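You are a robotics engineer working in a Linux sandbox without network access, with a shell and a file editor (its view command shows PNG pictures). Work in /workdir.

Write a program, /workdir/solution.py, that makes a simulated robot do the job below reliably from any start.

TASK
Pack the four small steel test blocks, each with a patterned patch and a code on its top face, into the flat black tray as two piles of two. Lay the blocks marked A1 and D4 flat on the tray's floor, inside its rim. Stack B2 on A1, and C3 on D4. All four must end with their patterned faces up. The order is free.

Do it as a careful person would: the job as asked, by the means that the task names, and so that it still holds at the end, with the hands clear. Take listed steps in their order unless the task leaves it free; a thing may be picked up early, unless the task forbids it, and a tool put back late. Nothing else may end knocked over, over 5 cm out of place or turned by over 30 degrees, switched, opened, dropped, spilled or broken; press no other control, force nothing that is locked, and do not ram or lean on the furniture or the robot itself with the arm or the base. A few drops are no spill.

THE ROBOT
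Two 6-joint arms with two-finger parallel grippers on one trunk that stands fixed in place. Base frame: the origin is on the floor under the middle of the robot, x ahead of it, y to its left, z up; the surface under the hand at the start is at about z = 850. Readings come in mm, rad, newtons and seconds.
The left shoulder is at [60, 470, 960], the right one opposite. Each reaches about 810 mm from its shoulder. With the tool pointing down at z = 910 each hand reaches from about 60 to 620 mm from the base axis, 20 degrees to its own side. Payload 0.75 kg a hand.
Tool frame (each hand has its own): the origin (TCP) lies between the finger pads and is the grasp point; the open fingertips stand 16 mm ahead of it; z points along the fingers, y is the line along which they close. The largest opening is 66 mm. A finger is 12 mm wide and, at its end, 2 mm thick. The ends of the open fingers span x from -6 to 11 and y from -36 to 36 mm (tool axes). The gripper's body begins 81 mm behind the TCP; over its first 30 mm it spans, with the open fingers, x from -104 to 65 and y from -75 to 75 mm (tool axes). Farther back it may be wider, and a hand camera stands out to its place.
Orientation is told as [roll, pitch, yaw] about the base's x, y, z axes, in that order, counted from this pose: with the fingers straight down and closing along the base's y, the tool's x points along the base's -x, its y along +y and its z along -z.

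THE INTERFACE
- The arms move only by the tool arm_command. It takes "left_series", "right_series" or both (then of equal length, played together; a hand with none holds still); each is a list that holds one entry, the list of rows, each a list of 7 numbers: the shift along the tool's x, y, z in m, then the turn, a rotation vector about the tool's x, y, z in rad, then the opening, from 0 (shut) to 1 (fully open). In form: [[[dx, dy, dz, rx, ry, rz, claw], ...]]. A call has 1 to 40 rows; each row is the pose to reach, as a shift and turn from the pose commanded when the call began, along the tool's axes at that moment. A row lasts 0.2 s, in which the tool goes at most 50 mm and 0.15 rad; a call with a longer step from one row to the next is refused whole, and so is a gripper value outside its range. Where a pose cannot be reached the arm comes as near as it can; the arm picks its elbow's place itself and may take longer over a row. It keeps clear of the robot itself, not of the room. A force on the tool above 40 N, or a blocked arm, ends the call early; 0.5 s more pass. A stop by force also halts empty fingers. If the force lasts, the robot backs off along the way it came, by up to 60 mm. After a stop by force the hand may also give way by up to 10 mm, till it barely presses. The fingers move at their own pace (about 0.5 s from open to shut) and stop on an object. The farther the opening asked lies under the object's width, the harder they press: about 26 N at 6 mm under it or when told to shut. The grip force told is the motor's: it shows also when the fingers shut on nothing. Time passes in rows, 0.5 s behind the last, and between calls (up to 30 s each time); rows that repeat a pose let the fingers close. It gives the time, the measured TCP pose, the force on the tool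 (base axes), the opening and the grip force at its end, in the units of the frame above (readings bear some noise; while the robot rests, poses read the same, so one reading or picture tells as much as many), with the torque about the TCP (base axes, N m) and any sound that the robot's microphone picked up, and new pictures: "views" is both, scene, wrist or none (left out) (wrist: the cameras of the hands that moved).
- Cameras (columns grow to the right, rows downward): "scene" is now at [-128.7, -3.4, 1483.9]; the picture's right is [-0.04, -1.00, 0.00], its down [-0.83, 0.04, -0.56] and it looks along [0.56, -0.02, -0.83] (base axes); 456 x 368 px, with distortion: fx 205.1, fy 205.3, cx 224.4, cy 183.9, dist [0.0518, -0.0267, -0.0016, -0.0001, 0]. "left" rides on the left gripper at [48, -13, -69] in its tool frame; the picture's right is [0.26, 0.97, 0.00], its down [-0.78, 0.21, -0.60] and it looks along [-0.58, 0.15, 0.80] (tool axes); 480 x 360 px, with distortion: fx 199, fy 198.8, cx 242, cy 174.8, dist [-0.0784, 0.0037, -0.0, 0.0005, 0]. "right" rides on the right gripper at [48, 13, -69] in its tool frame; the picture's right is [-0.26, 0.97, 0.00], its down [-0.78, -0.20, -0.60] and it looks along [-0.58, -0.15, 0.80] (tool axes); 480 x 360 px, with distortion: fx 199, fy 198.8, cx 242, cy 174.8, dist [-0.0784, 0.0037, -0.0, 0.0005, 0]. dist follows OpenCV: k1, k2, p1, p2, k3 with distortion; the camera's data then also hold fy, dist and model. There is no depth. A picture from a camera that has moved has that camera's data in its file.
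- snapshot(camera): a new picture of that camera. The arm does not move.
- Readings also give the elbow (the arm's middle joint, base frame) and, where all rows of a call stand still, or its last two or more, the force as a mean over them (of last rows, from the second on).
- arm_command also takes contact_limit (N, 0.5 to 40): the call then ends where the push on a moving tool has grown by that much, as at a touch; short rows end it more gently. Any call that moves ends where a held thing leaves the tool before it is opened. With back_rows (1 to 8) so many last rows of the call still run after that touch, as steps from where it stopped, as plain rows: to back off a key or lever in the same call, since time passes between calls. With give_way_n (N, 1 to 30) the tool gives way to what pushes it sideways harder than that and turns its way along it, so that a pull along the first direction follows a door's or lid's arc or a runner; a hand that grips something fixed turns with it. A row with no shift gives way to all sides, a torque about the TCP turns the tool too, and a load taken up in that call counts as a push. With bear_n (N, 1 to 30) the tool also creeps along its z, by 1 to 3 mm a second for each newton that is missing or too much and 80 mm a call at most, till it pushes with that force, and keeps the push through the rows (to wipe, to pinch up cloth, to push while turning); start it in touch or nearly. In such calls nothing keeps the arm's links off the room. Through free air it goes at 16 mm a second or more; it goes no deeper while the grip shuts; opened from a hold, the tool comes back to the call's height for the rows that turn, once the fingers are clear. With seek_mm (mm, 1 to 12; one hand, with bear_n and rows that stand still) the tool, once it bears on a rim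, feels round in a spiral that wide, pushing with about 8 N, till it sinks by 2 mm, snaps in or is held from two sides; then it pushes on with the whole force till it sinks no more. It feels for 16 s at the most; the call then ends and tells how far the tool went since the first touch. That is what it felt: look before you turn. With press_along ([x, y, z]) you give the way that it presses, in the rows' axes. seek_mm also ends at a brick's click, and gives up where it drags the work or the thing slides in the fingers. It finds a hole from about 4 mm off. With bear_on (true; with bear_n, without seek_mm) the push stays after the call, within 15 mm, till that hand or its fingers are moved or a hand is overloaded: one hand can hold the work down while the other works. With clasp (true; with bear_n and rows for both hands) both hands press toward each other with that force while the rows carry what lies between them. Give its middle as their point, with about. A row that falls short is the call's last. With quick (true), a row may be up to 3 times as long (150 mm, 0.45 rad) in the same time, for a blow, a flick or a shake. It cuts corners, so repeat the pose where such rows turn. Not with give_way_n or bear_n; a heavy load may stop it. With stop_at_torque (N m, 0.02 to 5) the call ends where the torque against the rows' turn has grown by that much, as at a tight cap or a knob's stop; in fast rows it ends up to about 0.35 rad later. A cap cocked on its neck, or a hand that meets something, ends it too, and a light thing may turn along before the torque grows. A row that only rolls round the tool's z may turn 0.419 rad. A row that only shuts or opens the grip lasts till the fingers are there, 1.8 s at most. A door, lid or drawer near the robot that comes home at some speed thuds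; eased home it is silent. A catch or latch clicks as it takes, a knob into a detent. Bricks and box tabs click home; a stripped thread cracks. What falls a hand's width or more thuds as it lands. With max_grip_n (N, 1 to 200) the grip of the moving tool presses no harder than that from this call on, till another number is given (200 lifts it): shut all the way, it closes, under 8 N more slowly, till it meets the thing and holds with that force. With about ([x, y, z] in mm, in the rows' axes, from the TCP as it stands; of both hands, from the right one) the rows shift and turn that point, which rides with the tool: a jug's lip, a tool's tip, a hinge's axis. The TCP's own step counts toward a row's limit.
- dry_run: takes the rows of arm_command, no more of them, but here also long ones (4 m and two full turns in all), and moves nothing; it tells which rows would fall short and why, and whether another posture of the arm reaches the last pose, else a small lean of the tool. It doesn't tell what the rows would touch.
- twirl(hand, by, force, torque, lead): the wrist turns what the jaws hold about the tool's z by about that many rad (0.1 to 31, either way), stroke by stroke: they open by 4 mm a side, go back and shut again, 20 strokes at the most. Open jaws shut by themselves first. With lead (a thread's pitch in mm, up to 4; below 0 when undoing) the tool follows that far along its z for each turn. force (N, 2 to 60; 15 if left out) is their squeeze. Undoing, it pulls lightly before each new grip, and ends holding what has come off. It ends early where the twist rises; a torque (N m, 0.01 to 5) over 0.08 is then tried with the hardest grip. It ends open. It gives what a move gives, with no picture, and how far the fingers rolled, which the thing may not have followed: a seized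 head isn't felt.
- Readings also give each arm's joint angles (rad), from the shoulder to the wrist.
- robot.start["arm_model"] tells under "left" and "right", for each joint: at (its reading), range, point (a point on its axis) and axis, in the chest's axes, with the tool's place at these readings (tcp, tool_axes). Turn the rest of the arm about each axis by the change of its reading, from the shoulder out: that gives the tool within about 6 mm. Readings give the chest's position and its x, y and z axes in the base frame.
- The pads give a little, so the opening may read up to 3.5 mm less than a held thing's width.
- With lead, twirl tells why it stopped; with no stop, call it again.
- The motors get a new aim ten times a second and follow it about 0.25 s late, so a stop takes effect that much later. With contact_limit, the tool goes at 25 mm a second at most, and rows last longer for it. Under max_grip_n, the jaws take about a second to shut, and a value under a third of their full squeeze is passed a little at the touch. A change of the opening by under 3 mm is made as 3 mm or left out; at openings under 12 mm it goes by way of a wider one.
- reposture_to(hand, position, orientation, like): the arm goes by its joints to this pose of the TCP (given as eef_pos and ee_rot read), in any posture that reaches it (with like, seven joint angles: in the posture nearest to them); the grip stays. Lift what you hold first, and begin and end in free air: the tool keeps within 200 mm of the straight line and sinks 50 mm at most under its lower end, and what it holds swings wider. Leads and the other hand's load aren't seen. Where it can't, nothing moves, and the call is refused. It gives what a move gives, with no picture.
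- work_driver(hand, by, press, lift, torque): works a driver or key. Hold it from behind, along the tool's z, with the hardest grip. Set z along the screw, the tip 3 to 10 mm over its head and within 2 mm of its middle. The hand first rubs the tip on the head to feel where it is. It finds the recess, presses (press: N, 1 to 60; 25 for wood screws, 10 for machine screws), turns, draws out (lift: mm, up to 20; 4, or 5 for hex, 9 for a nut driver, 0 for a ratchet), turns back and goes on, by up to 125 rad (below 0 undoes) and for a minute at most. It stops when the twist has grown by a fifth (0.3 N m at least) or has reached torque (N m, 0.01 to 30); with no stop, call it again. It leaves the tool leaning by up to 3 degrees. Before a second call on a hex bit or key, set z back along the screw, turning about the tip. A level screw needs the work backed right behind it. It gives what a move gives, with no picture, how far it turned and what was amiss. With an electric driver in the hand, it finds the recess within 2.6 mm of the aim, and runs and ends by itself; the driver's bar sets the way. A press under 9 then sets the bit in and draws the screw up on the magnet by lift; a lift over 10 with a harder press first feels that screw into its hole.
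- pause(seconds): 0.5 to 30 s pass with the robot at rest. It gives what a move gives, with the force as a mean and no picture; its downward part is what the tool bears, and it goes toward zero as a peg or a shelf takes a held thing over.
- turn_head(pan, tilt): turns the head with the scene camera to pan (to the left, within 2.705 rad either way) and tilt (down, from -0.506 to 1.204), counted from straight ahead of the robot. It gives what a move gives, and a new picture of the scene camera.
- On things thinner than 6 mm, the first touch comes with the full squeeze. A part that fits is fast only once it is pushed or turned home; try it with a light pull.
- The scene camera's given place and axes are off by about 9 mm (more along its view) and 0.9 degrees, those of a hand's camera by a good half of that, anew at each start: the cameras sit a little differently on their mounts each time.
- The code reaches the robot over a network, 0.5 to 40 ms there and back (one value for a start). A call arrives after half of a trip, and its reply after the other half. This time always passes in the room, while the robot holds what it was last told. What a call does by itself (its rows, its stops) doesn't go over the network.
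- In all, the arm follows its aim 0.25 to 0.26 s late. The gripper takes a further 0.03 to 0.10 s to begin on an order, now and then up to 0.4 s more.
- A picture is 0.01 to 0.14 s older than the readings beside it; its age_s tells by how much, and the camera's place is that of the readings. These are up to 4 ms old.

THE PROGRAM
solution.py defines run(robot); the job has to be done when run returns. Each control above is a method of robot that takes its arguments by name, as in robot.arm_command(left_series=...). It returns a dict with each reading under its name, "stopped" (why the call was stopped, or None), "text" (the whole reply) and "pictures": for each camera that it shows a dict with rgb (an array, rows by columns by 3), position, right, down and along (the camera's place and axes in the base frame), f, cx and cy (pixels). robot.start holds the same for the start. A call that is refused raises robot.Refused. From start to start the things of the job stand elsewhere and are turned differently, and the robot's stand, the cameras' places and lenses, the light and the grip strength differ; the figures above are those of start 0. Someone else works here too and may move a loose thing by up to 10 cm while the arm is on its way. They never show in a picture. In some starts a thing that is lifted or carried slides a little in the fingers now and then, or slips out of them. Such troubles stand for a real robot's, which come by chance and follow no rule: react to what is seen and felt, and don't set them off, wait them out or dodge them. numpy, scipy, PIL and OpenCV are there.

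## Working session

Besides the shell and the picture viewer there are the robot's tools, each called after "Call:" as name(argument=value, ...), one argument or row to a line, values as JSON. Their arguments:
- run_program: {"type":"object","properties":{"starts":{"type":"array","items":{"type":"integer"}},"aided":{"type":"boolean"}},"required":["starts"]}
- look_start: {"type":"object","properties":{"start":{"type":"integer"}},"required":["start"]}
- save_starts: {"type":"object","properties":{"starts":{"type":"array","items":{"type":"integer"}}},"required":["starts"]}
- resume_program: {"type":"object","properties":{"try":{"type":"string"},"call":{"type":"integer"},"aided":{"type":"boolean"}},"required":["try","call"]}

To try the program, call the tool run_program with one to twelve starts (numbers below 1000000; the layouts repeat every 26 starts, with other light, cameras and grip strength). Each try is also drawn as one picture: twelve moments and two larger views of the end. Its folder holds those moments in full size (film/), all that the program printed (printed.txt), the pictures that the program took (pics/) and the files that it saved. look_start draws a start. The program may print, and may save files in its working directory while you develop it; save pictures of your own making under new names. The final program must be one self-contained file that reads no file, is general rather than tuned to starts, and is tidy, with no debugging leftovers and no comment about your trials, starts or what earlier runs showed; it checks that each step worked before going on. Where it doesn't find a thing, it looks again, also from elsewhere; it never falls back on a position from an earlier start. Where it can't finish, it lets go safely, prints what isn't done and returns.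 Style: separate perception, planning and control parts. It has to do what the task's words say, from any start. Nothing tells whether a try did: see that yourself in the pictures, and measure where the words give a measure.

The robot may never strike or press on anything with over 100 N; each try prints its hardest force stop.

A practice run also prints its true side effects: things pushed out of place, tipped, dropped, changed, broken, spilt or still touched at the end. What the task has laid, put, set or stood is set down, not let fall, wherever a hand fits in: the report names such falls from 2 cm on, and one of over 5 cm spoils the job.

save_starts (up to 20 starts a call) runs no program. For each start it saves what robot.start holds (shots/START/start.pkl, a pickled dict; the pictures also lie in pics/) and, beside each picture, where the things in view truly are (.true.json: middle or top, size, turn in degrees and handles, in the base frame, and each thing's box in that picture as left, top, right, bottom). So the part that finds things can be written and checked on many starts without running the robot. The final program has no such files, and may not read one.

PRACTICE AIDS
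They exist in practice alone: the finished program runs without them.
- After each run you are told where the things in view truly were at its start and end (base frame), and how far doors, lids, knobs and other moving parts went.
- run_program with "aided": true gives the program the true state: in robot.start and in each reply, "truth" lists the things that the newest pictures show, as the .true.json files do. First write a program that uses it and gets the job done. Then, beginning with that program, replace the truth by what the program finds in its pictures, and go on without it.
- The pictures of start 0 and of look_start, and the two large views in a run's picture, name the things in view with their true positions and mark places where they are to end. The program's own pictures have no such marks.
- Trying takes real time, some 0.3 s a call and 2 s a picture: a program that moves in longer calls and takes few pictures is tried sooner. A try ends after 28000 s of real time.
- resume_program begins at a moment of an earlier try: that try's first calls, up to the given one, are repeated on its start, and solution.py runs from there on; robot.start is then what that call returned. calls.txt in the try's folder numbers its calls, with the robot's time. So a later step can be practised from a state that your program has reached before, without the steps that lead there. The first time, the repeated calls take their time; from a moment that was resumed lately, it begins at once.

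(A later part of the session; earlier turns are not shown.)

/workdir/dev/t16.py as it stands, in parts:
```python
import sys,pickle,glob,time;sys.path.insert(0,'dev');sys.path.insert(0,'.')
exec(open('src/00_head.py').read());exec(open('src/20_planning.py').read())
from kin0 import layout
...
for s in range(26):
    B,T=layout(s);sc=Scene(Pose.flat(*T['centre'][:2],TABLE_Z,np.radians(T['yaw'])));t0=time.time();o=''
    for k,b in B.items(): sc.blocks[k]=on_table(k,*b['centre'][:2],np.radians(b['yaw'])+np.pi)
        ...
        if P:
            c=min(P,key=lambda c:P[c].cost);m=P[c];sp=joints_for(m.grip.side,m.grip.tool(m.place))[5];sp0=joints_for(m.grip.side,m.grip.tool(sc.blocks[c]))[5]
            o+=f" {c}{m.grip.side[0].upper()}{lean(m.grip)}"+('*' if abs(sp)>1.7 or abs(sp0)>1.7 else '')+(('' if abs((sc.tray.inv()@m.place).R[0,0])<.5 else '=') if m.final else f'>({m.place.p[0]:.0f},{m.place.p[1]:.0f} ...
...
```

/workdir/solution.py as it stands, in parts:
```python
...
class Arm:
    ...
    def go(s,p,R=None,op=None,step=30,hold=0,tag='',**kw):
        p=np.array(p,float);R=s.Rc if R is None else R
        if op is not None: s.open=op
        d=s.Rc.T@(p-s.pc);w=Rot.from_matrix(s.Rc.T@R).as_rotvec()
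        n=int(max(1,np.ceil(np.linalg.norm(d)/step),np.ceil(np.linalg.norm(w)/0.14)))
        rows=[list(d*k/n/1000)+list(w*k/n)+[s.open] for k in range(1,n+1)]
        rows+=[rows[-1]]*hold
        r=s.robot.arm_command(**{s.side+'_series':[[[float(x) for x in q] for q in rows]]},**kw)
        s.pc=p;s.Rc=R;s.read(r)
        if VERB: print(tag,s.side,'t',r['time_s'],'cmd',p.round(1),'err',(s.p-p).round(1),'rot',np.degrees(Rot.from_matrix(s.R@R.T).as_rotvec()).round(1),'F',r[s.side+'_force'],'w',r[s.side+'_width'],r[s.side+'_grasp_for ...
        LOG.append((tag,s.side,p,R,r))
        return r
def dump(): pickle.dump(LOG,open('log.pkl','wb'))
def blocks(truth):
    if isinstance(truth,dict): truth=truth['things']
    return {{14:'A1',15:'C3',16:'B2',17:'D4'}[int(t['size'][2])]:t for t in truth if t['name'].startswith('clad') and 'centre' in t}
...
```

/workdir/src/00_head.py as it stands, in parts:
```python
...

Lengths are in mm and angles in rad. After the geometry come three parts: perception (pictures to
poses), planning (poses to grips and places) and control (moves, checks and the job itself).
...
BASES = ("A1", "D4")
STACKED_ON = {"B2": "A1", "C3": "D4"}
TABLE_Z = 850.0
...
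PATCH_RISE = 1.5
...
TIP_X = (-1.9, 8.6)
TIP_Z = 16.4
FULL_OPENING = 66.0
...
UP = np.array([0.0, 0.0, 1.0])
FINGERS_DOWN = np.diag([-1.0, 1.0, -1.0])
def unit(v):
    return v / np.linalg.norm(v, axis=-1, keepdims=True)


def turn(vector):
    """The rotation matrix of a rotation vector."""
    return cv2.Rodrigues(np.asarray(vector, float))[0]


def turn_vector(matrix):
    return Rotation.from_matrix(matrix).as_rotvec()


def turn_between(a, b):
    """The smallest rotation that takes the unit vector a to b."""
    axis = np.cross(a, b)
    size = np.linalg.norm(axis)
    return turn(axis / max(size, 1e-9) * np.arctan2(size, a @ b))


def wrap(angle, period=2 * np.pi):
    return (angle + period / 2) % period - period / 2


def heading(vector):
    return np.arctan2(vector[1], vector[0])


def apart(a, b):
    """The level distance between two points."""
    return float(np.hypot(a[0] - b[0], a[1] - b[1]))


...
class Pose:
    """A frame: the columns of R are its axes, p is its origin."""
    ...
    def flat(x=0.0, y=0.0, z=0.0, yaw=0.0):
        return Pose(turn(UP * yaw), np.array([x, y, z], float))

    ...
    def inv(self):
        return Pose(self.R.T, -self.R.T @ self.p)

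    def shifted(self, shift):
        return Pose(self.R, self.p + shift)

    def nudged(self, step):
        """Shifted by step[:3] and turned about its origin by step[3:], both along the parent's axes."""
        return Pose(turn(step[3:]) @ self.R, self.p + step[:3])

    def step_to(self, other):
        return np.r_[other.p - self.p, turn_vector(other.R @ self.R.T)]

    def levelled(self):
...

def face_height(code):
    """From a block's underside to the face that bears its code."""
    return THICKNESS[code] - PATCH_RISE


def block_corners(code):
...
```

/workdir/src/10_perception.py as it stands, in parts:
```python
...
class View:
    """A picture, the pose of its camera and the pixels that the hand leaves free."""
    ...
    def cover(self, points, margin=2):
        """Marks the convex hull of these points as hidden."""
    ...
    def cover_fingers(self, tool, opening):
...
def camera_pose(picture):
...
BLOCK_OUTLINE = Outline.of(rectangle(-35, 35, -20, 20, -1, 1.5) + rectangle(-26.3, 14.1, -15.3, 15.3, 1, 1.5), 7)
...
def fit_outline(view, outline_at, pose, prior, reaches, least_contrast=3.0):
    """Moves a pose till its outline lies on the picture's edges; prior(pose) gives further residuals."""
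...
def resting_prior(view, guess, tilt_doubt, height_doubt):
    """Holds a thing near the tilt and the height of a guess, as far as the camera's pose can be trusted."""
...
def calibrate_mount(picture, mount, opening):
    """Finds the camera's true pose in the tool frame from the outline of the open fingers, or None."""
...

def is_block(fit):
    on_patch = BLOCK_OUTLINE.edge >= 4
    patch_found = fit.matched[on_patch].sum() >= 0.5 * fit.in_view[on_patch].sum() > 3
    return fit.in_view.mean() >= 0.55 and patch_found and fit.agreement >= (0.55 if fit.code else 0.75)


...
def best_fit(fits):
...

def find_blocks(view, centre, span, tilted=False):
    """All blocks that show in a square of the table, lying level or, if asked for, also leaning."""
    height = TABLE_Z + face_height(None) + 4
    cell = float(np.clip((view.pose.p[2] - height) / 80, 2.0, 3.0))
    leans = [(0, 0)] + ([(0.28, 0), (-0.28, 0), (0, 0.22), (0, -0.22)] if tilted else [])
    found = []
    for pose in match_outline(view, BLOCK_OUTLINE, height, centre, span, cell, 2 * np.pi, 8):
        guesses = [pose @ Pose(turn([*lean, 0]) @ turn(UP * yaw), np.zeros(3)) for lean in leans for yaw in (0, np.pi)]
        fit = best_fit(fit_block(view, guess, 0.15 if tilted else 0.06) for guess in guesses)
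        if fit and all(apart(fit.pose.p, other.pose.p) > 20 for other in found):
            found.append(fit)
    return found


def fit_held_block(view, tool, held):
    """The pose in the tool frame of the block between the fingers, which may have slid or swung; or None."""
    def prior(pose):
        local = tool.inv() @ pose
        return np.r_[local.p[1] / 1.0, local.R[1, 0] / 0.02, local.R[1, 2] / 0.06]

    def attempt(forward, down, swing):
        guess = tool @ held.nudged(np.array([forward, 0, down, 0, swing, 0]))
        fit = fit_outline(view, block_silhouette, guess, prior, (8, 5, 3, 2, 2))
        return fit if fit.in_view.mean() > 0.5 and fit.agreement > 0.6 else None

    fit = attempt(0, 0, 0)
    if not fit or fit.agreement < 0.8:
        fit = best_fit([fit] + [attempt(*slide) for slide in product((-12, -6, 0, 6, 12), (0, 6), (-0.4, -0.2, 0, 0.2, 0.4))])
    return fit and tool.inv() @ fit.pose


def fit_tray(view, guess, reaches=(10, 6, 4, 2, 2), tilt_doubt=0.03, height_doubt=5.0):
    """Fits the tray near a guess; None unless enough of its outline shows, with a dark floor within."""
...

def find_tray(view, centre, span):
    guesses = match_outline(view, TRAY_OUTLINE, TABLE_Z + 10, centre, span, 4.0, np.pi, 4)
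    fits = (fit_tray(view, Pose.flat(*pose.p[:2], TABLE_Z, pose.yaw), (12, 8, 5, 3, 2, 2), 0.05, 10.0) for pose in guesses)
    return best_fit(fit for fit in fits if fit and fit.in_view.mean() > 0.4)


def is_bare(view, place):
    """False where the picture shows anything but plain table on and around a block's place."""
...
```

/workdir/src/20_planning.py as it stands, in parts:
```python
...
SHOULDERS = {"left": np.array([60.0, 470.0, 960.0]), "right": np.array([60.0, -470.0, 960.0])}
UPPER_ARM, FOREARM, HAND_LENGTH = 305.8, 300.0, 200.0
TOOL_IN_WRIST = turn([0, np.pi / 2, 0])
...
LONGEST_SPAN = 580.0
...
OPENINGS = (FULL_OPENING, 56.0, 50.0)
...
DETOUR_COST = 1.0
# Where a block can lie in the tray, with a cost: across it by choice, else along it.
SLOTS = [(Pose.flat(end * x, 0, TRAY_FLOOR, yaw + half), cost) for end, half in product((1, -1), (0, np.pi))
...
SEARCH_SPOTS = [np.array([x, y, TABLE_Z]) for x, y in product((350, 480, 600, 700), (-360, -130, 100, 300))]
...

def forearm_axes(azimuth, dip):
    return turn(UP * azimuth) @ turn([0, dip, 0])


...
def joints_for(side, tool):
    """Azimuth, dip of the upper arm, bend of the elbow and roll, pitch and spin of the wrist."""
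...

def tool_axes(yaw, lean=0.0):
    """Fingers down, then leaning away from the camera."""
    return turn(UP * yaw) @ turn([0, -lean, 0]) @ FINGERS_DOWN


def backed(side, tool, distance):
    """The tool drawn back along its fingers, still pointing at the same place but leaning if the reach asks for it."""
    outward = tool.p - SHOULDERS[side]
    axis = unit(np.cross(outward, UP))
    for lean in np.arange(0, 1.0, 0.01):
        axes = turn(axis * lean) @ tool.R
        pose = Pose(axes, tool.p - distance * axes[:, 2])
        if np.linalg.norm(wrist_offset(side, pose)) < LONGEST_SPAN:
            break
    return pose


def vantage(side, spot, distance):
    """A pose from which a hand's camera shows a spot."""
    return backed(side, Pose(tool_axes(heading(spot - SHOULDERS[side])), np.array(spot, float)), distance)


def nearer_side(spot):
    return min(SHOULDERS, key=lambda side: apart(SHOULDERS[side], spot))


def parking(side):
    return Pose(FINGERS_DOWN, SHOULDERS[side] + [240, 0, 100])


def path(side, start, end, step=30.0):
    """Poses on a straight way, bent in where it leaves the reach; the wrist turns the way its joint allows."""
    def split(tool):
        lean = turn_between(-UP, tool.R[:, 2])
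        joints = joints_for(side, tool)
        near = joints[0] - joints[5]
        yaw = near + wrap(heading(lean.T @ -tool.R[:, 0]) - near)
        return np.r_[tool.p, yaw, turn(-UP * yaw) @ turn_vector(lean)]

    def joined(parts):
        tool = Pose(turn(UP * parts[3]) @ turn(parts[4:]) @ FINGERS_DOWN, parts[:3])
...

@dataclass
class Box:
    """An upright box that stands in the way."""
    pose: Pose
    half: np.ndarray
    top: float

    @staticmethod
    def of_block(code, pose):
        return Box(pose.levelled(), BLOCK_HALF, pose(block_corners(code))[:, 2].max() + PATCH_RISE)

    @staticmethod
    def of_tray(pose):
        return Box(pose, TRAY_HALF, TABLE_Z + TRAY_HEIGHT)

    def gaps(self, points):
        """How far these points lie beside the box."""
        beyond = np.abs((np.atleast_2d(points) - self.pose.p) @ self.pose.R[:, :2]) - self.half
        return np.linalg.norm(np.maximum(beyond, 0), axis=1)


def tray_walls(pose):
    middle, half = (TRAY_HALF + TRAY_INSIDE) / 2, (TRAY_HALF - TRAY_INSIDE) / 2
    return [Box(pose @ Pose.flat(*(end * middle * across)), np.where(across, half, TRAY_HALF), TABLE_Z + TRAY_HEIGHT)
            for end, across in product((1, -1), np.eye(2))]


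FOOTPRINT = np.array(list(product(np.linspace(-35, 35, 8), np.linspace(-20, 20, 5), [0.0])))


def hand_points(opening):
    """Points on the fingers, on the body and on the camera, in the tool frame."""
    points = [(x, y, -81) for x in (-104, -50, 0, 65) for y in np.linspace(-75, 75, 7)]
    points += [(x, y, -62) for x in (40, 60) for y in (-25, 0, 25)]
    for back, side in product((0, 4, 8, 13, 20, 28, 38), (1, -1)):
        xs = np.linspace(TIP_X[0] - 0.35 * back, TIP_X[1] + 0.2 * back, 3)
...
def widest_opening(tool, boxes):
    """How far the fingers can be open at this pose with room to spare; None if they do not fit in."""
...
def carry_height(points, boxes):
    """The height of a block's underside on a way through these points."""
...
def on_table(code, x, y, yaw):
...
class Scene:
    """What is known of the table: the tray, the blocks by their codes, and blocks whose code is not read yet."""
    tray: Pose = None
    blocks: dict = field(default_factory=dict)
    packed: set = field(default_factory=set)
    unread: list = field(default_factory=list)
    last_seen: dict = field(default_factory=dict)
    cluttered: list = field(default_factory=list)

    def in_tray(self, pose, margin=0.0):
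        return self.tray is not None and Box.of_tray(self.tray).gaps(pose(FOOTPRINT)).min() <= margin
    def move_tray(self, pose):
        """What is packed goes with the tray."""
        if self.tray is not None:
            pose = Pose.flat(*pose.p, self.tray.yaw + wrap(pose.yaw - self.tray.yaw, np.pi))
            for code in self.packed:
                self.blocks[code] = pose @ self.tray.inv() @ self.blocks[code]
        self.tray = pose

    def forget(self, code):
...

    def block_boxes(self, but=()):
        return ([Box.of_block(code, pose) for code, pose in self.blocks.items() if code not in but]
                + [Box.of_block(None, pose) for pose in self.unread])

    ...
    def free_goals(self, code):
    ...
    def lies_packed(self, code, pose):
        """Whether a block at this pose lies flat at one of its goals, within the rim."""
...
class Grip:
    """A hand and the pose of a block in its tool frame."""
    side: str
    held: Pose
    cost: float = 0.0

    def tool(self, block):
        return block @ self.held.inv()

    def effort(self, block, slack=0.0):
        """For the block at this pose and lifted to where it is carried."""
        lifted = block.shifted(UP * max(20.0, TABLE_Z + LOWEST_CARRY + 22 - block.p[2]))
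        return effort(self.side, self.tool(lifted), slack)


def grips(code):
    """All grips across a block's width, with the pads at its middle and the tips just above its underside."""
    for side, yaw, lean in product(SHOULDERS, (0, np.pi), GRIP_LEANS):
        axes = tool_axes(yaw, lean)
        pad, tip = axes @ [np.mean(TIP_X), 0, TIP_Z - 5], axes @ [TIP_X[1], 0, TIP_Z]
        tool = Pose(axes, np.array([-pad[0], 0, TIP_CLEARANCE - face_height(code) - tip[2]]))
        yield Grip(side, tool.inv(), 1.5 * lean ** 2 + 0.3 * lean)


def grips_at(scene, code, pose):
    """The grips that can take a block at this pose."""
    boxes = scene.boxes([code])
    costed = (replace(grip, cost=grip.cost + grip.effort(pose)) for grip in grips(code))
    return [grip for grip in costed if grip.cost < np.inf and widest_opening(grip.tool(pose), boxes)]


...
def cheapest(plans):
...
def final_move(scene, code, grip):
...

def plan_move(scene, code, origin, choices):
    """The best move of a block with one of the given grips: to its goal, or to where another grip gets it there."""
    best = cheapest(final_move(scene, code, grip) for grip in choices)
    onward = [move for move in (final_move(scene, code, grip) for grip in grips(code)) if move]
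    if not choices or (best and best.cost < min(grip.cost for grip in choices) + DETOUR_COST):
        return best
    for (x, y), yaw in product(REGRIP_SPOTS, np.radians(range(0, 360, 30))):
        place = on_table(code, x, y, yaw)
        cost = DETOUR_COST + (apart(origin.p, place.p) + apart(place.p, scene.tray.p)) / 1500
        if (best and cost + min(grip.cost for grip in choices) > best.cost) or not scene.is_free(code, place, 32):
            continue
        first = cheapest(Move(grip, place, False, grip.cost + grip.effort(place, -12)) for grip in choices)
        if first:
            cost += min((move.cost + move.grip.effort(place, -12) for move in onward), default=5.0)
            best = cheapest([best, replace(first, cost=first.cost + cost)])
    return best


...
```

```bash
cd /workdir; python3 - <<'E'
s=open('src/20_planning.py').read()
a=s.index('def forearm_axes');b=s.index('@dataclass\nclass Box')
s=s[:a]+'''def tool_axes(yaw, lean=0.0):
    """Fingers down, then leaning away from the camera."""
    return turn(UP * yaw) @ turn([0, -lean, 0]) @ FINGERS_DOWN


def forearm_axes(azimuth, dip):
    return turn(UP * azimuth) @ turn([0, dip, 0])


class Arm:
    """An arm's kinematics. A `reading` is a pose as the motors tell it, a `tool` one as it truly is."""

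    def __init__(self, side):
        self.side = side
        self.shoulder = SHOULDERS[side]
        self.tilt_error = np.eye(3)
        self.height_error = 0.0

    def bearing(self, point):
        return heading(point - self.shoulder)

    def tilt_at(self, point):
        facing = turn(UP * self.bearing(point))
        return facing @ self.tilt_error @ facing.T

    def as_true(self, reading):
        return Pose(self.tilt_at(reading.p) @ reading.R, reading.p + UP * self.height_error)

    def as_read(self, tool):
        return Pose(self.tilt_at(tool.p).T @ tool.R, tool.p - UP * self.height_error)

    def wrist(self, reading):
        return reading.p - HAND_LENGTH * reading.R[:, 2] - self.shoulder

    def span(self, reading):
        return np.linalg.norm(self.wrist(reading))

    def joints(self, reading):
        """Azimuth, dip of the upper arm, bend of the elbow and roll, pitch and spin of the wrist."""
        wrist = self.wrist(reading)
        span = np.clip(np.linalg.norm(wrist), 50.0, UPPER_ARM + FOREARM - 1)
        bend = np.arccos((span ** 2 - UPPER_ARM ** 2 - FOREARM ** 2) / (2 * UPPER_ARM * FOREARM))
        dip = (-np.arctan2(wrist[2], np.hypot(*wrist[:2]))
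               - np.arctan2(FOREARM * np.sin(bend), UPPER_ARM + FOREARM * np.cos(bend)))
        m = forearm_axes(heading(wrist), dip + bend).T @ reading.R @ TOOL_IN_WRIST.T
        return np.array([heading(wrist), dip, bend, np.arctan2(m[1, 0], -m[2, 0]),
                         np.arccos(np.clip(m[0, 0], -1, 1)), np.arctan2(m[0, 1], m[0, 2])])

    def reading_at(self, joints):
        azimuth, dip, bend, roll, pitch, spin = joints
        forearm = forearm_axes(azimuth, dip + bend)
        axes = forearm @ turn([roll, 0, 0]) @ turn([0, pitch, 0]) @ turn([spin, 0, 0]) @ TOOL_IN_WRIST
        wrist = self.shoulder + UPPER_ARM * forearm_axes(azimuth, dip)[:, 0] + FOREARM * forearm[:, 0]
        return Pose(axes, wrist + HAND_LENGTH * axes[:, 2])

    def effort(self, tool, slack=0.0):
        """Small for a pose that the arm takes with ease, infinite for one beyond its limits."""
        reading = self.as_read(tool)
        span = self.span(reading)
        if not 190 < span < LONGEST_SPAN + slack:
            return np.inf
        azimuth, _, _, roll, pitch, spin = self.joints(reading)
        loads = np.abs([max(0, span - 480) / 100, azimuth / 1.7, roll / 1.3, (pitch - 1.2) / 0.92, spin / 2.8])
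        return 0.3 * (loads ** 2).sum() if loads[1:].max() < 1 + slack / 150 else np.inf

    def backed(self, tool, distance):
        """The tool drawn back along its fingers, still pointing at the same place, and leaning if the reach needs it."""
        axis = unit(np.cross(tool.p - self.shoulder, UP))
        for lean in np.arange(0, 1.0, 0.01):
            axes = turn(axis * lean) @ tool.R
            pose = Pose(axes, tool.p - distance * axes[:, 2])
            if self.span(self.as_read(pose)) < LONGEST_SPAN:
                break
        return pose

    def vantage(self, spot, distance):
        """A pose from which the hand's camera shows a spot."""
        return self.backed(Pose(tool_axes(self.bearing(spot)), spot), distance)

    def parking(self):
        return Pose(FINGERS_DOWN, self.shoulder + [240, 0, 100])

    def path(self, start, end, step=30.0):
        """Readings on a straight way, bent in where it leaves the reach; the wrist turns as its joint allows."""
        def split(reading):
            lean, joints = turn_between(-UP, reading.R[:, 2]), self.joints(reading)
            near = joints[0] - joints[5]
            yaw = near + wrap(heading(lean.T @ -reading.R[:, 0]) - near)
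            return np.r_[reading.p, yaw, turn(-UP * yaw) @ turn_vector(lean)]

        def joined(parts):
            reading = Pose(turn(UP * parts[3]) @ turn(parts[4:]) @ FINGERS_DOWN, parts[:3])
            return reading.shifted(-max(0, self.span(reading) - longest) * unit(self.wrist(reading) * [1, 1, 0]))

        longest = max(LONGEST_SPAN, self.span(start), self.span(end))
        a, b = split(start), split(end)
        count = int(max(np.linalg.norm(b[:3] - a[:3]) / step, np.linalg.norm(b[3:] - a[3:]) / 0.11)) + 1
        return [joined(a + (b - a) * k / count) for k in range(1, count + 1)]


'''+s[b:]
s=s.replace('''    """What is known of the table: the tray, the blocks by their codes, and blocks whose code is not read yet."""
''','''    """The arms, and what is known of the table: the tray, the blocks by their codes and those not yet read."""
    arms: list
''')
s=s.replace('''    """A hand and the pose of a block in its tool frame."""
    side: str''','''    """An arm and the pose of a block in its tool frame."""
    arm: Arm''')
s=s.replace("effort(self.side, self.tool(lifted), slack)","self.arm.effort(self.tool(lifted), slack)")
s=s.replace("def grips(code):","def grips(scene, code):").replace("in grips(code)","in grips(scene, code)")
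s=s.replace("for side, yaw, lean in product(SHOULDERS, (0","for arm, yaw, lean in product(scene.arms, (0").replace("Grip(side, tool.inv()","Grip(arm, tool.inv()")
s=s.replace('''    def block_boxes(self''','''    def code_at(self, pose):
        """The code of the known block that lies about at this pose, or None."""
        gaps = {code: np.linalg.norm(known.p - pose.p) for code, known in self.blocks.items()}
        return min((code for code in gaps if gaps[code] < 28), key=gaps.get, default=None)

    def note(self, code, pose, exact):
        """Enters a block; only an exact sighting, one from near and with the tray, tells whether it is packed."""
        self.unread = [other for other in self.unread if apart(other.p, pose.p) > 28]
        if code is None:
            self.unread.append(pose)
        elif exact or code not in self.packed or apart(self.blocks[code].p, pose.p) > 35:
            for other in [other for other, known in self.blocks.items() if other not in self.packed
                          and apart(known.p, pose.p) < 28 and abs(known.p[2] - pose.p[2]) < 7]:
                self.forget(other)
            self.blocks[code] = pose
            self.packed.discard(code)
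            if exact and self.lies_packed(code, pose):
                self.packed.add(code)

    def lies_on_table(self, code, pose):
        """False for a block that leans, or that the tray or another block may bear."""
        boxes = [box for box in self.block_boxes([code]) if code or apart(box.pose.p, pose.p) > 28]
        return pose.tilt < 0.13 and not self.in_tray(pose) and all(box.gaps(pose(FOOTPRINT)).min() > 0 for box in boxes)

    def block_boxes(self''')
a=s.index('@dataclass\nclass Slide')
s=s[:a]+'''@dataclass
class Slide:
    """A block that no grip can take is drawn over the table with the shut fingers on its top."""
    arm: Arm
    lean: float
    shift: np.ndarray = None
    cost: float = 0.0

    def tool(self, block):
        axes = tool_axes(self.arm.bearing(block.p), self.lean)
        return Pose(axes, block.p + UP * PATCH_RISE - axes @ [TIP_X[1], 0, TIP_Z])

    def effort(self, block, slack=0.0):
        return self.arm.effort(self.tool(block).shifted(UP * 15), slack)


def plan_slide(scene, code):
    """The shortest free slide after which a block is easy to grip."""
    pose, slides = scene.blocks[code], []
    boxes = [box for box in scene.boxes([code]) if box.top > pose.p[2] - face_height(code) + 3]
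    room = [min(10.0, box.gaps(pose(FOOTPRINT)).min()) - 0.5 for box in boxes]
    for arm, swerve in product(scene.arms, np.radians(range(-180, 180, 20))):
        starts = (Slide(arm, lean) for lean in np.radians(range(0, 56, 5)))
        start = next((slide for slide in starts if slide.effort(pose, -10) < np.inf), None)
        for length in range(10, 141, 10) if start else ():
            shift = -length * turn(UP * (arm.bearing(pose.p) + swerve))[:, 0]
            moved = pose.shifted(shift)
            if arm.effort(start.tool(pose).shifted(shift)) == np.inf or any(
                    box.gaps(moved(FOOTPRINT)).min() < least for box, least in zip(boxes, room)):
                break
            after = [grip.cost for grip in grips_at(scene, code, moved) if grip.effort(moved, -15) < np.inf]
            cost = start.lean + length / 150 + abs(swerve) / 4 + min(after, default=np.inf)
            slides.append(replace(start, shift=shift, cost=cost))
    return cheapest(slides)
'''
open('src/20_planning.py','w').write(s)
t=open('dev/t16.py').read()
t=t.replace("Scene(Pose","Scene([Arm('left'),Arm('right')],Pose").replace("joints_for(m.grip.side,","m.grip.arm.joints(").replace("m.grip.side","m.grip.arm.side").replace("sl.side","sl.arm.side")
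open('dev/t16.py','w').write(t)
E
cat > src/30_control.py <<'E'


# ----------------------------------------------------------------------------------- control

SAFE_HEIGHT = TABLE_Z + 85.0
HELD_WIDTH = (35.0, 44.0)
MOST_STEPS = 30


class Trouble(Exception):
    """A step did not work; the job goes on after a new look."""


class Unfinished(Exception):
    """The job cannot be finished."""


class Hand(Arm):
    """Moves one arm against the friction of its joints, and looks through its camera."""

    def __init__(self, robot, side):
        super().__init__(side)
        self.robot = robot
        self.opening = FULL_OPENING
        self.loaded = False
        self.parked = False
        self.trim = np.zeros((2, 6))
        self.read(robot.start)
        self.aim = self.resting_aim(0.6)
        self.mount = self.reading.inv() @ camera_pose(robot.start["pictures"][side])
        self.calibrated = False

    def read(self, reply):
        axes = Rotation.from_euler("xyz", reply[f"{self.side}_ee_rot"]).as_matrix() @ FINGERS_DOWN
        self.reading = Pose(axes, np.array(reply[f"{self.side}_eef_pos"], float))
        self.width = reply[f"{self.side}_width"]

    @property
    def pose(self):
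        return self.as_true(self.reading)

    def view(self, picture):
        if not self.calibrated and self.width > FULL_OPENING - 2:
            mount = calibrate_mount(picture, self.mount, self.width)
            self.mount, self.calibrated = mount or self.mount, mount is not None
        view = View(picture, self.pose @ self.mount)
        view.cover_fingers(self.pose, self.width)
        return view

    def look(self):
        reply = self.robot.snapshot(camera=self.side)
        self.read(reply)
        return self.view(reply["pictures"][self.side])

    def level_on(self, seen, height):
        """Corrects the hand's pose by a thing that truly lies level at this height; gives that correction."""
        tilt, before = turn_between(seen.R[:, 2], UP), self.pose
        facing = turn(UP * self.bearing(before.p))
        self.tilt_error = facing.T @ tilt @ facing @ self.tilt_error
        self.height_error += height - (before.p + tilt @ (seen.p - before.p))[2]
        return self.pose @ before.inv()

    def friction(self, reading):
        """How far each joint's aim must lead its angle to turn it backward (first row) and forward."""
        reach, lever = apart(self.wrist(reading), (0, 0)), apart(reading.p, self.shoulder)
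        band = np.array([[-3, -4 - 0.062 * reach, -14, -4, -7, -6], [3, 12 - 0.012 * reach, 7, 4, 5, 6]])
        sag = self.loaded * np.array([[0, 0.024, 0.012, 0, 0, 0], [0, 0.018, 0.008, 0, 0, 0]]) * lever
        return (band - sag) / 1000 + self.trim

    def resting_aim(self, share=1.0):
        return self.reading_at(self.joints(self.reading) + share * self.friction(self.reading).mean(0))

    def send(self, aims):
        steps = []
        for start, end in zip([self.aim] + aims, aims):
            step = start.step_to(end)
            count = int(max(np.linalg.norm(step[:3]) / 45, np.linalg.norm(step[3:]) / 0.12)) + 1
            steps += [start.nudged(step * k / count) for k in range(1, count + 1)]
        self.parked = False
        for first in range(0, len(steps), 18):
            part = steps[first:first + 18]
            rows = [np.r_[local.p / 1000, turn_vector(local.R), self.opening / FULL_OPENING].tolist()
                    for local in (self.aim.inv() @ aim for aim in part)]
            reply = self.robot.arm_command(**{f"{self.side}_series": [rows]})
            self.read(reply)
            self.aim = self.reading if reply["stopped"] else part[-1]
            if self.loaded and self.width < HELD_WIDTH[0]:
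                self.loaded = False
                raise Trouble(f"a block slipped from the {self.side} hand")
            if reply["stopped"]:
                raise Trouble(reply["stopped"])

    def move(self, tool, step=30.0, touching=False):
        """Goes straight to a pose, with aims that lead the joints by their friction, and learns that friction."""
        joints = self.joints(self.reading)
        lead, band = self.joints(self.aim) - joints, self.friction(self.reading)
        beyond = np.array([np.minimum(lead - band[0], 0), np.maximum(lead - band[1], 0)]) * (not touching)
        aims, run = [], np.zeros(6)
        for reading in self.path(self.reading, self.as_read(tool), step):
            change = self.joints(reading) - joints
            joints = joints + change
            run = change + run * (run * change > 0)
            lead = np.clip(lead + 12 * change, *(self.friction(reading) + beyond))
            aims.append(self.reading_at(joints + lead))
        self.send(aims)
        if not touching:
            error = self.joints(self.aim) - self.joints(self.reading) - self.friction(self.reading)
            self.trim += 0.4 * np.clip(error, -0.015, 0.015) * np.array([run < -0.02, run > 0.02])

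    def reach(self, tool, tolerance):
        """Moves till the readings tell that the tool is there."""
        for _ in range(3):
            self.move(tool, 20.0)
            error = self.pose.step_to(tool)
            if np.linalg.norm(error[:3]) < tolerance and np.linalg.norm(error[3:]) < 0.03:
                break

    def touch_down(self, deepest):
        """Sinks in small steps till something bears the tool; False if it gets to that height freely."""
        start, first_aim = self.reading, self.aim
        for depth in np.arange(3.0, self.pose.p[2] - deepest + 8, 3.0):
            self.send([first_aim.shifted(-UP * depth)])
            if depth - (start.p[2] - self.reading.p[2]) > 3.5:
                return True
        return False

    def set_opening(self, opening):
        self.opening = opening
        self.send([self.aim])

    def shut_on_block(self):
        self.set_opening(0.0)
        self.loaded = HELD_WIDTH[0] < self.width < HELD_WIDTH[1]
        return self.loaded

    def let_go(self, opening):
        """Stops pressing, then opens."""
        self.send([self.resting_aim()])
        self.loaded = False
        self.set_opening(opening)

    def withdraw(self):
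        """Takes the empty hand up to where it can travel."""
        if self.pose.p[2] < SAFE_HEIGHT - 10:
            if self.opening == 0 and self.width > HELD_WIDTH[0]:
                self.let_go(min(FULL_OPENING, self.width + 10))
            self.move(self.backed(self.pose, 35.0), 15.0)
            self.opening = FULL_OPENING
            self.move(self.backed(self.pose, max(0.0, SAFE_HEIGHT - self.pose.p[2]) / -self.pose.R[2, 2]))
        self.opening = FULL_OPENING

    def park(self):
        if not self.parked:
            self.withdraw()
            self.move(self.parking(), 40.0)
            self.parked = True


class Job:
    """Finds the things, takes the blocks to their goals one by one and checks each step by sight."""

    def __init__(self, robot):
        self.robot = robot
        self.hands = [Hand(robot, side) for side in SHOULDERS]
        self.scene = Scene(self.hands)

    def make_way(self, hand):
        for other in self.hands:
            if other is not hand:
                other.park()
        hand.withdraw()

    def nearer_hand(self, spot):
        return min(self.hands, key=lambda hand: apart(hand.shoulder, spot))

    def sight_tray(self, view, spot):
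        known = self.scene.tray
        if known is not None and apart(known.p, spot) > 260:
            return None
        return (known is not None and refit_tray(view, known)) or find_tray(view, spot, 300)

    def observe(self, hand, spot, view=None, tilted=False):
        """Enters what a hand's camera shows round a spot; gives the codes of the blocks that it shows."""
        scene, view = self.scene, view or hand.look()
        tray = self.sight_tray(view, spot)
        if tray:
            scene.move_tray(Pose.flat(*tray.pose.p[:2], TABLE_Z, tray.pose.yaw))
        span = float(np.clip(1.2 * (view.pose.p[2] - TABLE_Z), 130, 280))
        fits = find_blocks(view, spot, span, tilted)
        codes = [fit.code or scene.code_at(fit.pose) for fit in fits]
        resting = [scene.lies_on_table(code, fit.pose) for code, fit in zip(codes, fits)]
        level = [(fit.pose, TABLE_Z + face_height(code)) for code, fit, rests in zip(codes, fits, resting) if rests]
        level += [(tray.pose, TABLE_Z)] if tray else []
        fix = hand.level_on(*min(level, key=lambda thing: apart(thing[0].p, spot))) if level else Pose.flat()
        if tray:
            seen = fix @ tray.pose
            scene.move_tray(Pose.flat(*seen.p[:2], TABLE_Z, seen.yaw))
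        for code, fit, rests in zip(codes, fits, resting):
            pose, near = fix @ fit.pose, np.linalg.norm(fit.pose.p - view.pose.p) < 250
            if rests:
                pose = on_table(code, *pose.p[:2], pose.yaw)
            elif tray:
                pose = scene.tray @ facing_like(scene.tray, tray.pose).inv() @ fit.pose
            if fit.code or near or code is None:
                scene.note(code, pose, near and bool(tray))
        return set(codes)

    def look_at(self, spot, distance, tilted=False):
        hand = self.nearer_hand(spot)
        self.make_way(hand)
        hand.move(hand.vantage(spot, distance), 40.0)
        return self.observe(hand, spot, tilted=tilted)

    def missing(self):
        return [code for code in (*BASES, *STACKED_ON) if code not in self.scene.blocks] + ["the tray"] * (
            self.scene.tray is None)

    def search(self):
        """Looks where missing things were last seen, then all over the table, till all are found."""
        scene = self.scene
        spots = [scene.last_seen[name] + shift for name in self.missing() if name in scene.last_seen
                 for shift in ([0, 0, 0], [-70, 0, 0], [70, 0, 0])]
        spots = [(spot, 150.0) for spot in spots] + [(spot, 190.0) for spot in search_order(spots)]
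        spots += [(spot + [-55, -100, 0], 140.0) for spot in search_order([])]
        for spot, distance in spots:
            tilted = any(code in scene.last_seen for code in self.missing())
            for pose in list(scene.unread):
                if self.missing() and any(pose is other for other in scene.unread):
                    self.look_at(pose.p, 90.0, tilted)
                    scene.unread = [other for other in scene.unread if apart(other.p, pose.p) > 28]
            if not self.missing():
                return
            self.look_at(spot, distance, tilted)
        if self.missing():
            raise Unfinished("not found: " + ", ".join(self.missing()))

    def close_in(self, code, plan):
        """Brings the open hand to just above its pose on a block, correcting by sight."""
        scene, hand, planned = self.scene, plan.arm, self.scene.blocks[code]
        self.make_way(hand)
        for distance in (90.0, 30.0, 30.0, 30.0):
            block = scene.blocks[code]
            hand.move(hand.backed(plan.tool(block), distance), 40.0 if distance > 30 else 20.0)
            if code not in self.observe(hand, block.p, tilted=block.tilt > 0.06):
                scene.forget(code)
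                raise Trouble(f"{code} is not where it was seen")
            block = scene.blocks[code]
            change = planned.step_to(block)
            if np.linalg.norm(change[:3]) > 28 or np.linalg.norm(change[3:]) > 0.3 or plan.effort(block, 6) == np.inf:
                raise Trouble(f"{code} lies otherwise than planned for")
            error = hand.pose.inv() @ plan.tool(block)
            if distance == 30 and np.hypot(*error.p[:2]) < 7 and np.linalg.norm(turn_vector(error.R)) < 0.1:
                return
        raise Trouble(f"the hand does not come to rest over {code}")

    def take(self, code, grip):
        scene, hand = self.scene, grip.arm
        self.close_in(code, grip)
        tool = grip.tool(scene.blocks[code])
        opening = widest_opening(tool, scene.boxes([code]))
        if code in scene.packed or not opening:
            raise Trouble(f"{code} is not to be taken as planned")
        if opening < FULL_OPENING:
            hand.set_opening(opening)
        hand.reach(tool.shifted(-10 * tool.R[:, 2]), 3.0)
        hand.reach(tool, 2.0)
        scene.forget(code)
        if not hand.shut_on_block():
            raise Trouble(f"the grip on {code} failed")

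    def carry(self, code, grip, place):
        """Takes the held block to above a place, clear of all that lies on the way."""
        hand = grip.arm
        block = hand.pose @ grip.held
        way = [reading.p for reading in hand.path(hand.reading, hand.as_read(grip.tool(place)))]
        height = carry_height(np.array([block.p, place.p] + way), self.scene.boxes()) + face_height(code)
        if block.p[2] < height - 8:
            hand.move(grip.tool(Pose.flat(*block.p[:2], height, block.yaw)), 15.0)
        hand.move(grip.tool(Pose.flat(*place.p[:2], height, place.yaw)))

    def look_past_load(self, code, grip):
        """A view with the held block masked; the grip is corrected by where that block is seen."""
        hand = grip.arm
        view = hand.look()
        grip.held = fit_held_block(view, hand.pose, grip.held) or grip.held
        view.cover((hand.pose @ grip.held)(block_corners(code)))
        return view

    def sight_goal(self, code, grip, view):
        """Places the tray and its contents anew, by the lower block if there is one; False if they do not show."""
        scene, hand = self.scene, grip.arm
        base = STACKED_ON.get(code)
        fit = base and refit_block(view, scene.blocks[base])
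        if fit:
            known = scene.blocks[base]
            seen = hand.level_on(fit.pose, known.p[2]) @ fit.pose
            scene.move_tray(seen.levelled() @ known.levelled().inv() @ scene.tray)
            return True
        fit = self.sight_tray(view, hand.pose.p)
        if fit:
            seen = hand.level_on(fit.pose, TABLE_Z) @ fit.pose
            scene.move_tray(Pose.flat(*seen.p[:2], TABLE_Z, seen.yaw))
        return bool(fit) and not base

    def line_up(self, code, grip, move):
        """Carries a block to beside its place, from where the camera sees that; gives the place, or None."""
        scene, hand, place = self.scene, grip.arm, move.place
        for _ in range(4):
            aside = viewing_shift(scene, code, grip, place, move.final)
            self.carry(code, grip, place.shifted(aside))
            view = self.look_past_load(code, grip)
            if not move.final:
                if is_bare(view, place):
                    return place
                scene.cluttered.append(Box.of_block(code, place))
                return None
            sighted = self.sight_goal(code, grip, view)
            goals = [goal for goal, _ in scene.free_goals(code)]
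            place = min(goals, key=lambda goal: np.linalg.norm(goal.step_to(place) * [1, 1, 1, 200, 200, 200]), default=None)
            if place is None or grip.effort(place, 8) == np.inf:
                return None
            if sighted and apart((hand.pose @ grip.held).p, place.p + aside) < 14:
                return place
        return None

    def set_down(self, code, grip, place, doubt):
        """Lowers the held block till it is borne and lets go; `doubt` is how far the height may be off."""
        hand, tool = grip.arm, grip.tool(place)
        hand.reach(tool.shifted(UP * max(20.0, doubt + 10)), 3.0)
        hand.move(tool.shifted(UP * doubt), 10.0)
        if not hand.touch_down(tool.p[2] - doubt - 3) or hand.pose.p[2] > tool.p[2] + doubt + 1:
            raise Trouble(f"{code} was not borne at the expected height")
        self.scene.blocks[code] = place
        hand.let_go(min(60.0, widest_opening(tool, self.scene.boxes([code, STACKED_ON.get(code)])) or OPENINGS[-1]))

    def deliver(self, code, move):
        """Puts the held block at its goal or, where that cannot be seen or reached, on a free spot."""
        scene, hand = self.scene, move.grip.arm
        grip = replace(move.grip)
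        for attempt in range(5):
            try:
                place = self.line_up(code, grip, move)
                if place is not None:
                    return self.set_down(code, grip, place, 5.0 if move.final else 10.0)
            except Trouble as trouble:
                scene.last_seen[code] = hand.pose.p * [1, 1, 0] + UP * TABLE_Z
                if not hand.loaded:
                    raise
                print(trouble)
            move = plan_move(scene, code, hand.pose, [grip], final=attempt == 0 and not move.final) or move
        raise Unfinished(f"no place found for {code}")

    def check_place(self, hand, code):
        """Draws the hand back and looks how the block has come to lie."""
        spot, tool = self.scene.blocks[code].p, hand.pose
        hand.move(hand.backed(tool, 35.0), 15.0)
        hand.opening = FULL_OPENING
        hand.move(hand.backed(tool, 110.0))
        if code not in self.observe(hand, spot):
            self.scene.forget(code)

    def slide(self, code, slide):
        scene, hand = self.scene, slide.arm
        self.close_in(code, slide)
        block = scene.blocks[code]
        tool = slide.tool(block)
        hand.set_opening(0.0)
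        hand.reach(tool.shifted(UP * 15), 3.0)
        hand.move(tool.shifted(UP * 5), 10.0)
        scene.forget(code)
        if not hand.touch_down(tool.p[2] - 8):
            raise Trouble(f"{code} is not under the fingers")
        pressed = hand.pose.shifted(-UP * 14)
        hand.move(pressed, 10.0, touching=True)
        hand.move(pressed.shifted(slide.shift), 10.0, touching=True)
        hand.move(hand.pose.shifted(UP * 20), 15.0, touching=True)
        scene.last_seen[code] = block.p + slide.shift

    def advance(self):
        """Moves the block that is easiest to move; the lower ones come first."""
        scene = self.scene
        codes = ([code for code in BASES if code not in scene.packed]
                 or [code for code in STACKED_ON if code not in scene.packed])
        moves = {code: plan_move(scene, code, scene.blocks[code], grips_at(scene, code, scene.blocks[code]))
                 for code in codes}
        move = cheapest(moves.values())
        if move:
            code = next(code for code in codes if moves[code] is move)
            self.take(code, move.grip)
            self.deliver(code, move)
            return self.check_place(move.grip.arm, code)
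        for code in codes:
            slide = plan_slide(scene, code)
            if slide:
                return self.slide(code, slide)
        raise Unfinished("no way found to take " + " or ".join(codes))

    def confirm(self):
        """A last look at both piles."""
        seen = self.look_at(self.scene.tray.p + UP * 30, 110.0)
        for code in STACKED_ON:
            if code not in seen and code not in self.look_at(self.scene.blocks[code].p, 90.0):
                self.scene.forget(code)
        return not self.undone()

    def undone(self):
        return [code for code in (*BASES, *STACKED_ON) if code not in self.scene.packed]

    def pack(self):
        for hand in self.hands:
            self.observe(hand, hand.pose.p + [100, 0, 0], hand.view(self.robot.start["pictures"][hand.side]))
        for _ in range(MOST_STEPS):
            try:
                self.search()
                if self.undone():
                    self.advance()
                elif self.confirm():
                    return
            except Trouble as trouble:
                print(trouble)
        raise Unfinished("too many steps failed")

    def clear_hands(self):
        """Sets down what is still held, and parks the hands."""
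        for hand, _ in product(self.hands, range(3)):
            try:
                if hand.loaded:
                    hand.touch_down(TABLE_Z + 5)
                    hand.let_go(OPENINGS[1])
                hand.park()
            except Trouble as trouble:
                print(trouble)


def run(robot):
    job = Job(robot)
    try:
        job.pack()
        print("Done: B2 lies on A1 and C3 on D4, in the tray.")
    except (Unfinished, robot.Refused) as reason:
        print(f"Not done: {', '.join(job.undone())} not seen packed ({reason}).")
    finally:
        job.clear_hands()
E
python3 - <<'E'
s=open('/workdir/src/20_planning.py').read()
s=s.replace('''def plan_move(scene, code, origin, choices):
    """The best move of a block with one of the given grips: to its goal, or to where another grip gets it there."""
    best = cheapest(final_move(scene, code, grip) for grip in choices)
''','''def plan_move(scene, code, origin, choices, final=True):
    """The best move of a block with one of the given grips: to its goal, or to where another grip gets it there."""
    best = cheapest(final_move(scene, code, grip) for grip in choices if final)
''')
s=s.replace('''@dataclass
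class Slide:''','''def viewing_shift(scene, code, grip, place, final):
    """Where to hold a block, from its place, so that it does not hide the tray's wall or what it is to lie on."""
    tool = grip.tool(place)
    if final and code in BASES:
        return unit(tool.R[:, 0] * [1, 1, 0]) * 22
    camera_side = tool.R[:, 1] * (1 if grip.arm.side == "right" else -1)
    shifts = [camera_side * -45, camera_side * 56]
    return min(shifts, key=lambda shift: min(9.0, grip.effort(place.shifted(shift), 6)) + np.linalg.norm(shift) / 40
               + carry_height(place.p + shift, scene.boxes()) / 100)


def search_order(near):
    """The spots of the search, those of one hand after those of the other, beginning near the given ones."""
    start = near[0] if near else np.array([480.0, -130.0, TABLE_Z])
    return sorted(SEARCH_SPOTS, key=lambda spot: (spot[1] * start[1] < 0, apart(spot, start)))


@dataclass
class Slide:''')
s=s.replace('''            pose = Pose.flat(*pose.p, self.tray.yaw + wrap(pose.yaw - self.tray.yaw, np.pi))
''','''            pose = facing_like(self.tray, pose)
''')
open('/workdir/src/20_planning.py','w').write(s)
s=open('/workdir/src/00_head.py').read()
s=s.replace('''def face_height(code):''','''def facing_like(model, pose):
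    """The pose, or the pose turned half round: whichever is nearer to the model."""
    return pose if pose.R[:, 0] @ model.R[:, 0] > 0 else pose @ Pose.flat(yaw=np.pi)


def face_height(code):''')
open('/workdir/src/00_head.py','w').write(s)
s=open('/workdir/src/10_perception.py').read()
s=s.replace('''def is_block(fit):
    on_patch = BLOCK_OUTLINE.edge >= 4
    patch_found = fit.matched[on_patch].sum() >= 0.5 * fit.in_view[on_patch].sum() > 3
    return fit.in_view.mean() >= 0.55''','''def is_block(fit, least_share=0.55):
    on_patch = BLOCK_OUTLINE.edge >= 4
    patch_found = fit.matched[on_patch].sum() >= 0.5 * fit.in_view[on_patch].sum() > 3
    return fit.in_view.mean() >= least_share''')
s=s.replace('''def fit_held_block(''','''def refit_block(view, known):
    """Fits a block that lies level within about 15 mm of a known pose and may be half hidden."""
    guesses = [known.shifted([x, y, 0]) for x, y in product(range(-14, 15, 7), repeat=2)]
    fits = (fit_outline(view, block_silhouette, guess, resting_prior(view, guess, 0.03, 5.0), (9, 5, 3, 2, 2))
            for guess in guesses)
    return best_fit(fit for fit in fits if is_block(fit, 0.4))


def fit_held_block(''')
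s=s.replace('''def find_tray(''','''def refit_tray(view, known):
    return best_fit(fit_tray(view, known, reaches) for reaches in ((10, 6, 4, 2, 2), (30, 16, 8, 4, 2, 2)))


def find_tray(''')
open('/workdir/src/10_perception.py','w').write(s)
E
cat > dev/trace.py <<'E'


# ---- development tracing (not part of the final program)
import pickle, time, traceback, functools
np.set_printoptions(precision=1, suppress=True, linewidth=200)
_T = dict(lines=[], moves=[], looks=[], last=None, truth={}, pic=0)
def _log(*a):
    _T['lines'].append(f"{_T['last']['time_s'] if _T['last'] else 0:6.1f} " + ' '.join(str(x) for x in a))
_print = print
def print(*a):
    _log('PRINT', *a); _print(f"{_T['last']['time_s']:.0f}s", *a)
def _truth(r):
    t = r.get('truth') or []
    if isinstance(t, dict): t = t['things']
    for x in t:
        if 'centre' in x and x['name'].startswith('clad'): _T['truth'][{14:'A1',15:'C3',16:'B2',17:'D4'}[int(x['size'][2])]] = x
        elif 'centre' in x and 'tray' in x['name']: _T['truth']['tray'] = x
def _tr(k):
    x = _T['truth'].get(k); return x and (x['centre'], x['yaw'], x['tilt'])
def _ps(p): return None if p is None else f"{p.p} y{np.degrees(p.yaw):.1f} t{np.degrees(p.tilt):.1f}"
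_read = Hand.read
def _r(self, reply):
    _T['last'] = reply; _truth(reply); _read(self, reply)
Hand.read = _r
_move = Hand.move
def _m(self, tool, step=30.0, touching=False):
    before = self.reading; trim = self.trim.copy()
    try: _move(self, tool, step, touching)
    finally:
        e = tool.step_to(self.pose); F = np.array(_T['last'][self.side + '_force'])
        _T['moves'].append((self.side, self.loaded, touching, trim, *[(x.R, x.p) for x in (before, self.as_read(tool), self.aim, self.reading)]))
        _log('   move', self.side[0], 'L' * self.loaded, tool.p, 'err', e[:3], np.degrees(e[3:]), f'span {self.span(self.reading):.0f} F {np.linalg.norm(F):.0f}')
Hand.move = _m
_send = Hand.send
def _s(self, aims):
    _send(self, aims)
    if len(aims) == 1 and _T.get('td'): _log('      step', self.pose.p, np.array(_T['last'][self.side + '_force']))
Hand.send = _s
_td = Hand.touch_down
def _t(self, deepest):
    _T['td'] = 1
    try: return _td(self, deepest)
    finally: _T['td'] = 0
Hand.touch_down = _t
_view = Hand.view
def _v(self, picture):
    v = _view(self, picture); _T['pic'] += 1
    _T['looks'].append(dict(n=_T['pic'], side=self.side, picture=picture, reading=(self.reading.R, self.reading.p), pose=(self.pose.R, self.pose.p), mount=(self.mount.R, self.mount.p), width=self.width, truth=dict(_T['truth']), t=_T['last']['time_s']))
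    _log('  look', _T['pic'], self.side[0], self.pose.p, '' if self.calibrated else 'UNCALIBRATED')
    return v
Hand.view = _v
_lev = Hand.level_on
def _l(self, seen, height):
    h = self.height_error; f = _lev(self, seen, height)
    _log('    level by', np.degrees(turn_vector(f.R))[:2], f'{self.height_error - h:.1f}', 'now', np.degrees(turn_vector(self.tilt_error)), f'{self.height_error:.1f}')
    _T['looks'][-1]['level'] = (self.tilt_error.copy(), self.height_error, height)
    return f
Hand.level_on = _l
def _wrap(owner, name, before=None, after=None):
    g = globals(); f = g[name] if owner is None else getattr(owner, name)
    def w(*a, **k):
        if before: before(*a, **k)
        r = f(*a, **k)
        if after: after(r, *a, **k)
        return r
    g.__setitem__(name, w) if owner is None else setattr(owner, name, w)
def _fs(f): return f and f"{f.code} {_ps(f.pose)} view {f.in_view.mean():.2f} agr {f.agreement:.2f}"
def _keep(key, p): _T['looks'][-1][key] = (p.R, p.p)
_wrap(None, 'find_blocks', after=lambda r, *a: [_log('    block', _fs(f), _tr(f.code) or '') for f in r])
_wrap(None, 'refit_block', before=lambda v, k: _keep('base', k), after=lambda r, *a: _log('    base', _fs(r)))
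_wrap(None, 'fit_held_block', before=lambda v, t, h: _keep('held', h), after=lambda r, v, t, h: _log('    held', r and (h.step_to(r)[:3], np.degrees(h.step_to(r)[3:]))))
_wrap(None, 'is_bare', after=lambda r, *a: _log('    bare', r))
_wrap(Job, 'sight_tray', before=lambda s, *a: s.scene.tray and _keep('tray', s.scene.tray), after=lambda r, *a: r and _log('    tray', _fs(r), _tr('tray') or ''))
_wrap(Job, 'take', before=lambda s, c, g: _log('TAKE', c, g.arm.side, f'lean {np.degrees(g.held.tilt):.0f}', _ps(s.scene.blocks[c])), after=lambda r, s, c, g: _log('  taken', g.arm.pose.p, g.arm.width, _T['last'][g.arm.side + '_grasp_force'], _tr(c)))
_wrap(Job, 'line_up', before=lambda s, c, g, m: _log('LINEUP', c, 'final' if m.final else 'relay', _ps(m.place)))
_wrap(Job, 'set_down', before=lambda s, c, g, p, d: _log('SET', c, _ps(p), 'tool', g.tool(p).p))
_wrap(Job, 'slide', before=lambda s, c, p: _log('SLIDE', c, p.arm.side, f'lean {np.degrees(p.lean):.0f}', p.shift, _ps(s.scene.blocks[c])))
def _placed(r, s, hand, c):
    sc = s.scene; p = sc.blocks.get(c); ref = sc.blocks.get(STACKED_ON.get(c)) or sc.tray
    g = p and min((x for x, _ in sc.goals(c)), key=lambda g: np.linalg.norm(g.step_to(p) * [1, 1, 1, 200, 200, 200]), default=None)
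    _log('PLACED', c, c in sc.packed, 'off', g and _ps(g.inv() @ p), _tr(c))
_wrap(Job, 'check_place', after=_placed)
_run = run
def run(robot):
    t0 = time.process_time()
    try: _run(robot)
    except Exception: _log(traceback.format_exc()); _print(traceback.format_exc()[-600:])
    _log('END cpu', round(time.process_time() - t0), 'looks', _T['pic'])
    open('trace.txt', 'w').write('\n'.join(_T['lines']) + '\n')
    pickle.dump({k: _T[k] for k in ('moves', 'looks')}, open('trace.pkl', 'wb'))
E
cat > build.sh <<'E'
#!/bin/bash
cd /workdir; cat src/*.py > solution.py; [ "$1" = final ] || cat dev/trace.py >> solution.py; python3 -c "import solution" && wc -l solution.py
E
chmod +x build.sh; ./build.sh; python3 dev/t16.py | tail -5
```

```text
1442 solution.py
21  D4R0 A1R40* C3R35 B2R35 9s
22  D4R0 A1L15>(305,35) A1R10 B2slider45/120 B2R30 C3slider15/50 C3R0 7s
23  D4R0 A1L10>(305,0) A1R10 C3R25 B2L25>(340,-35) B2R10 12s
24  D4R0 A1R15 C3R5 B2R45* 1s
25  D4R0 A1L30 C3R25 B2L45 2s
```

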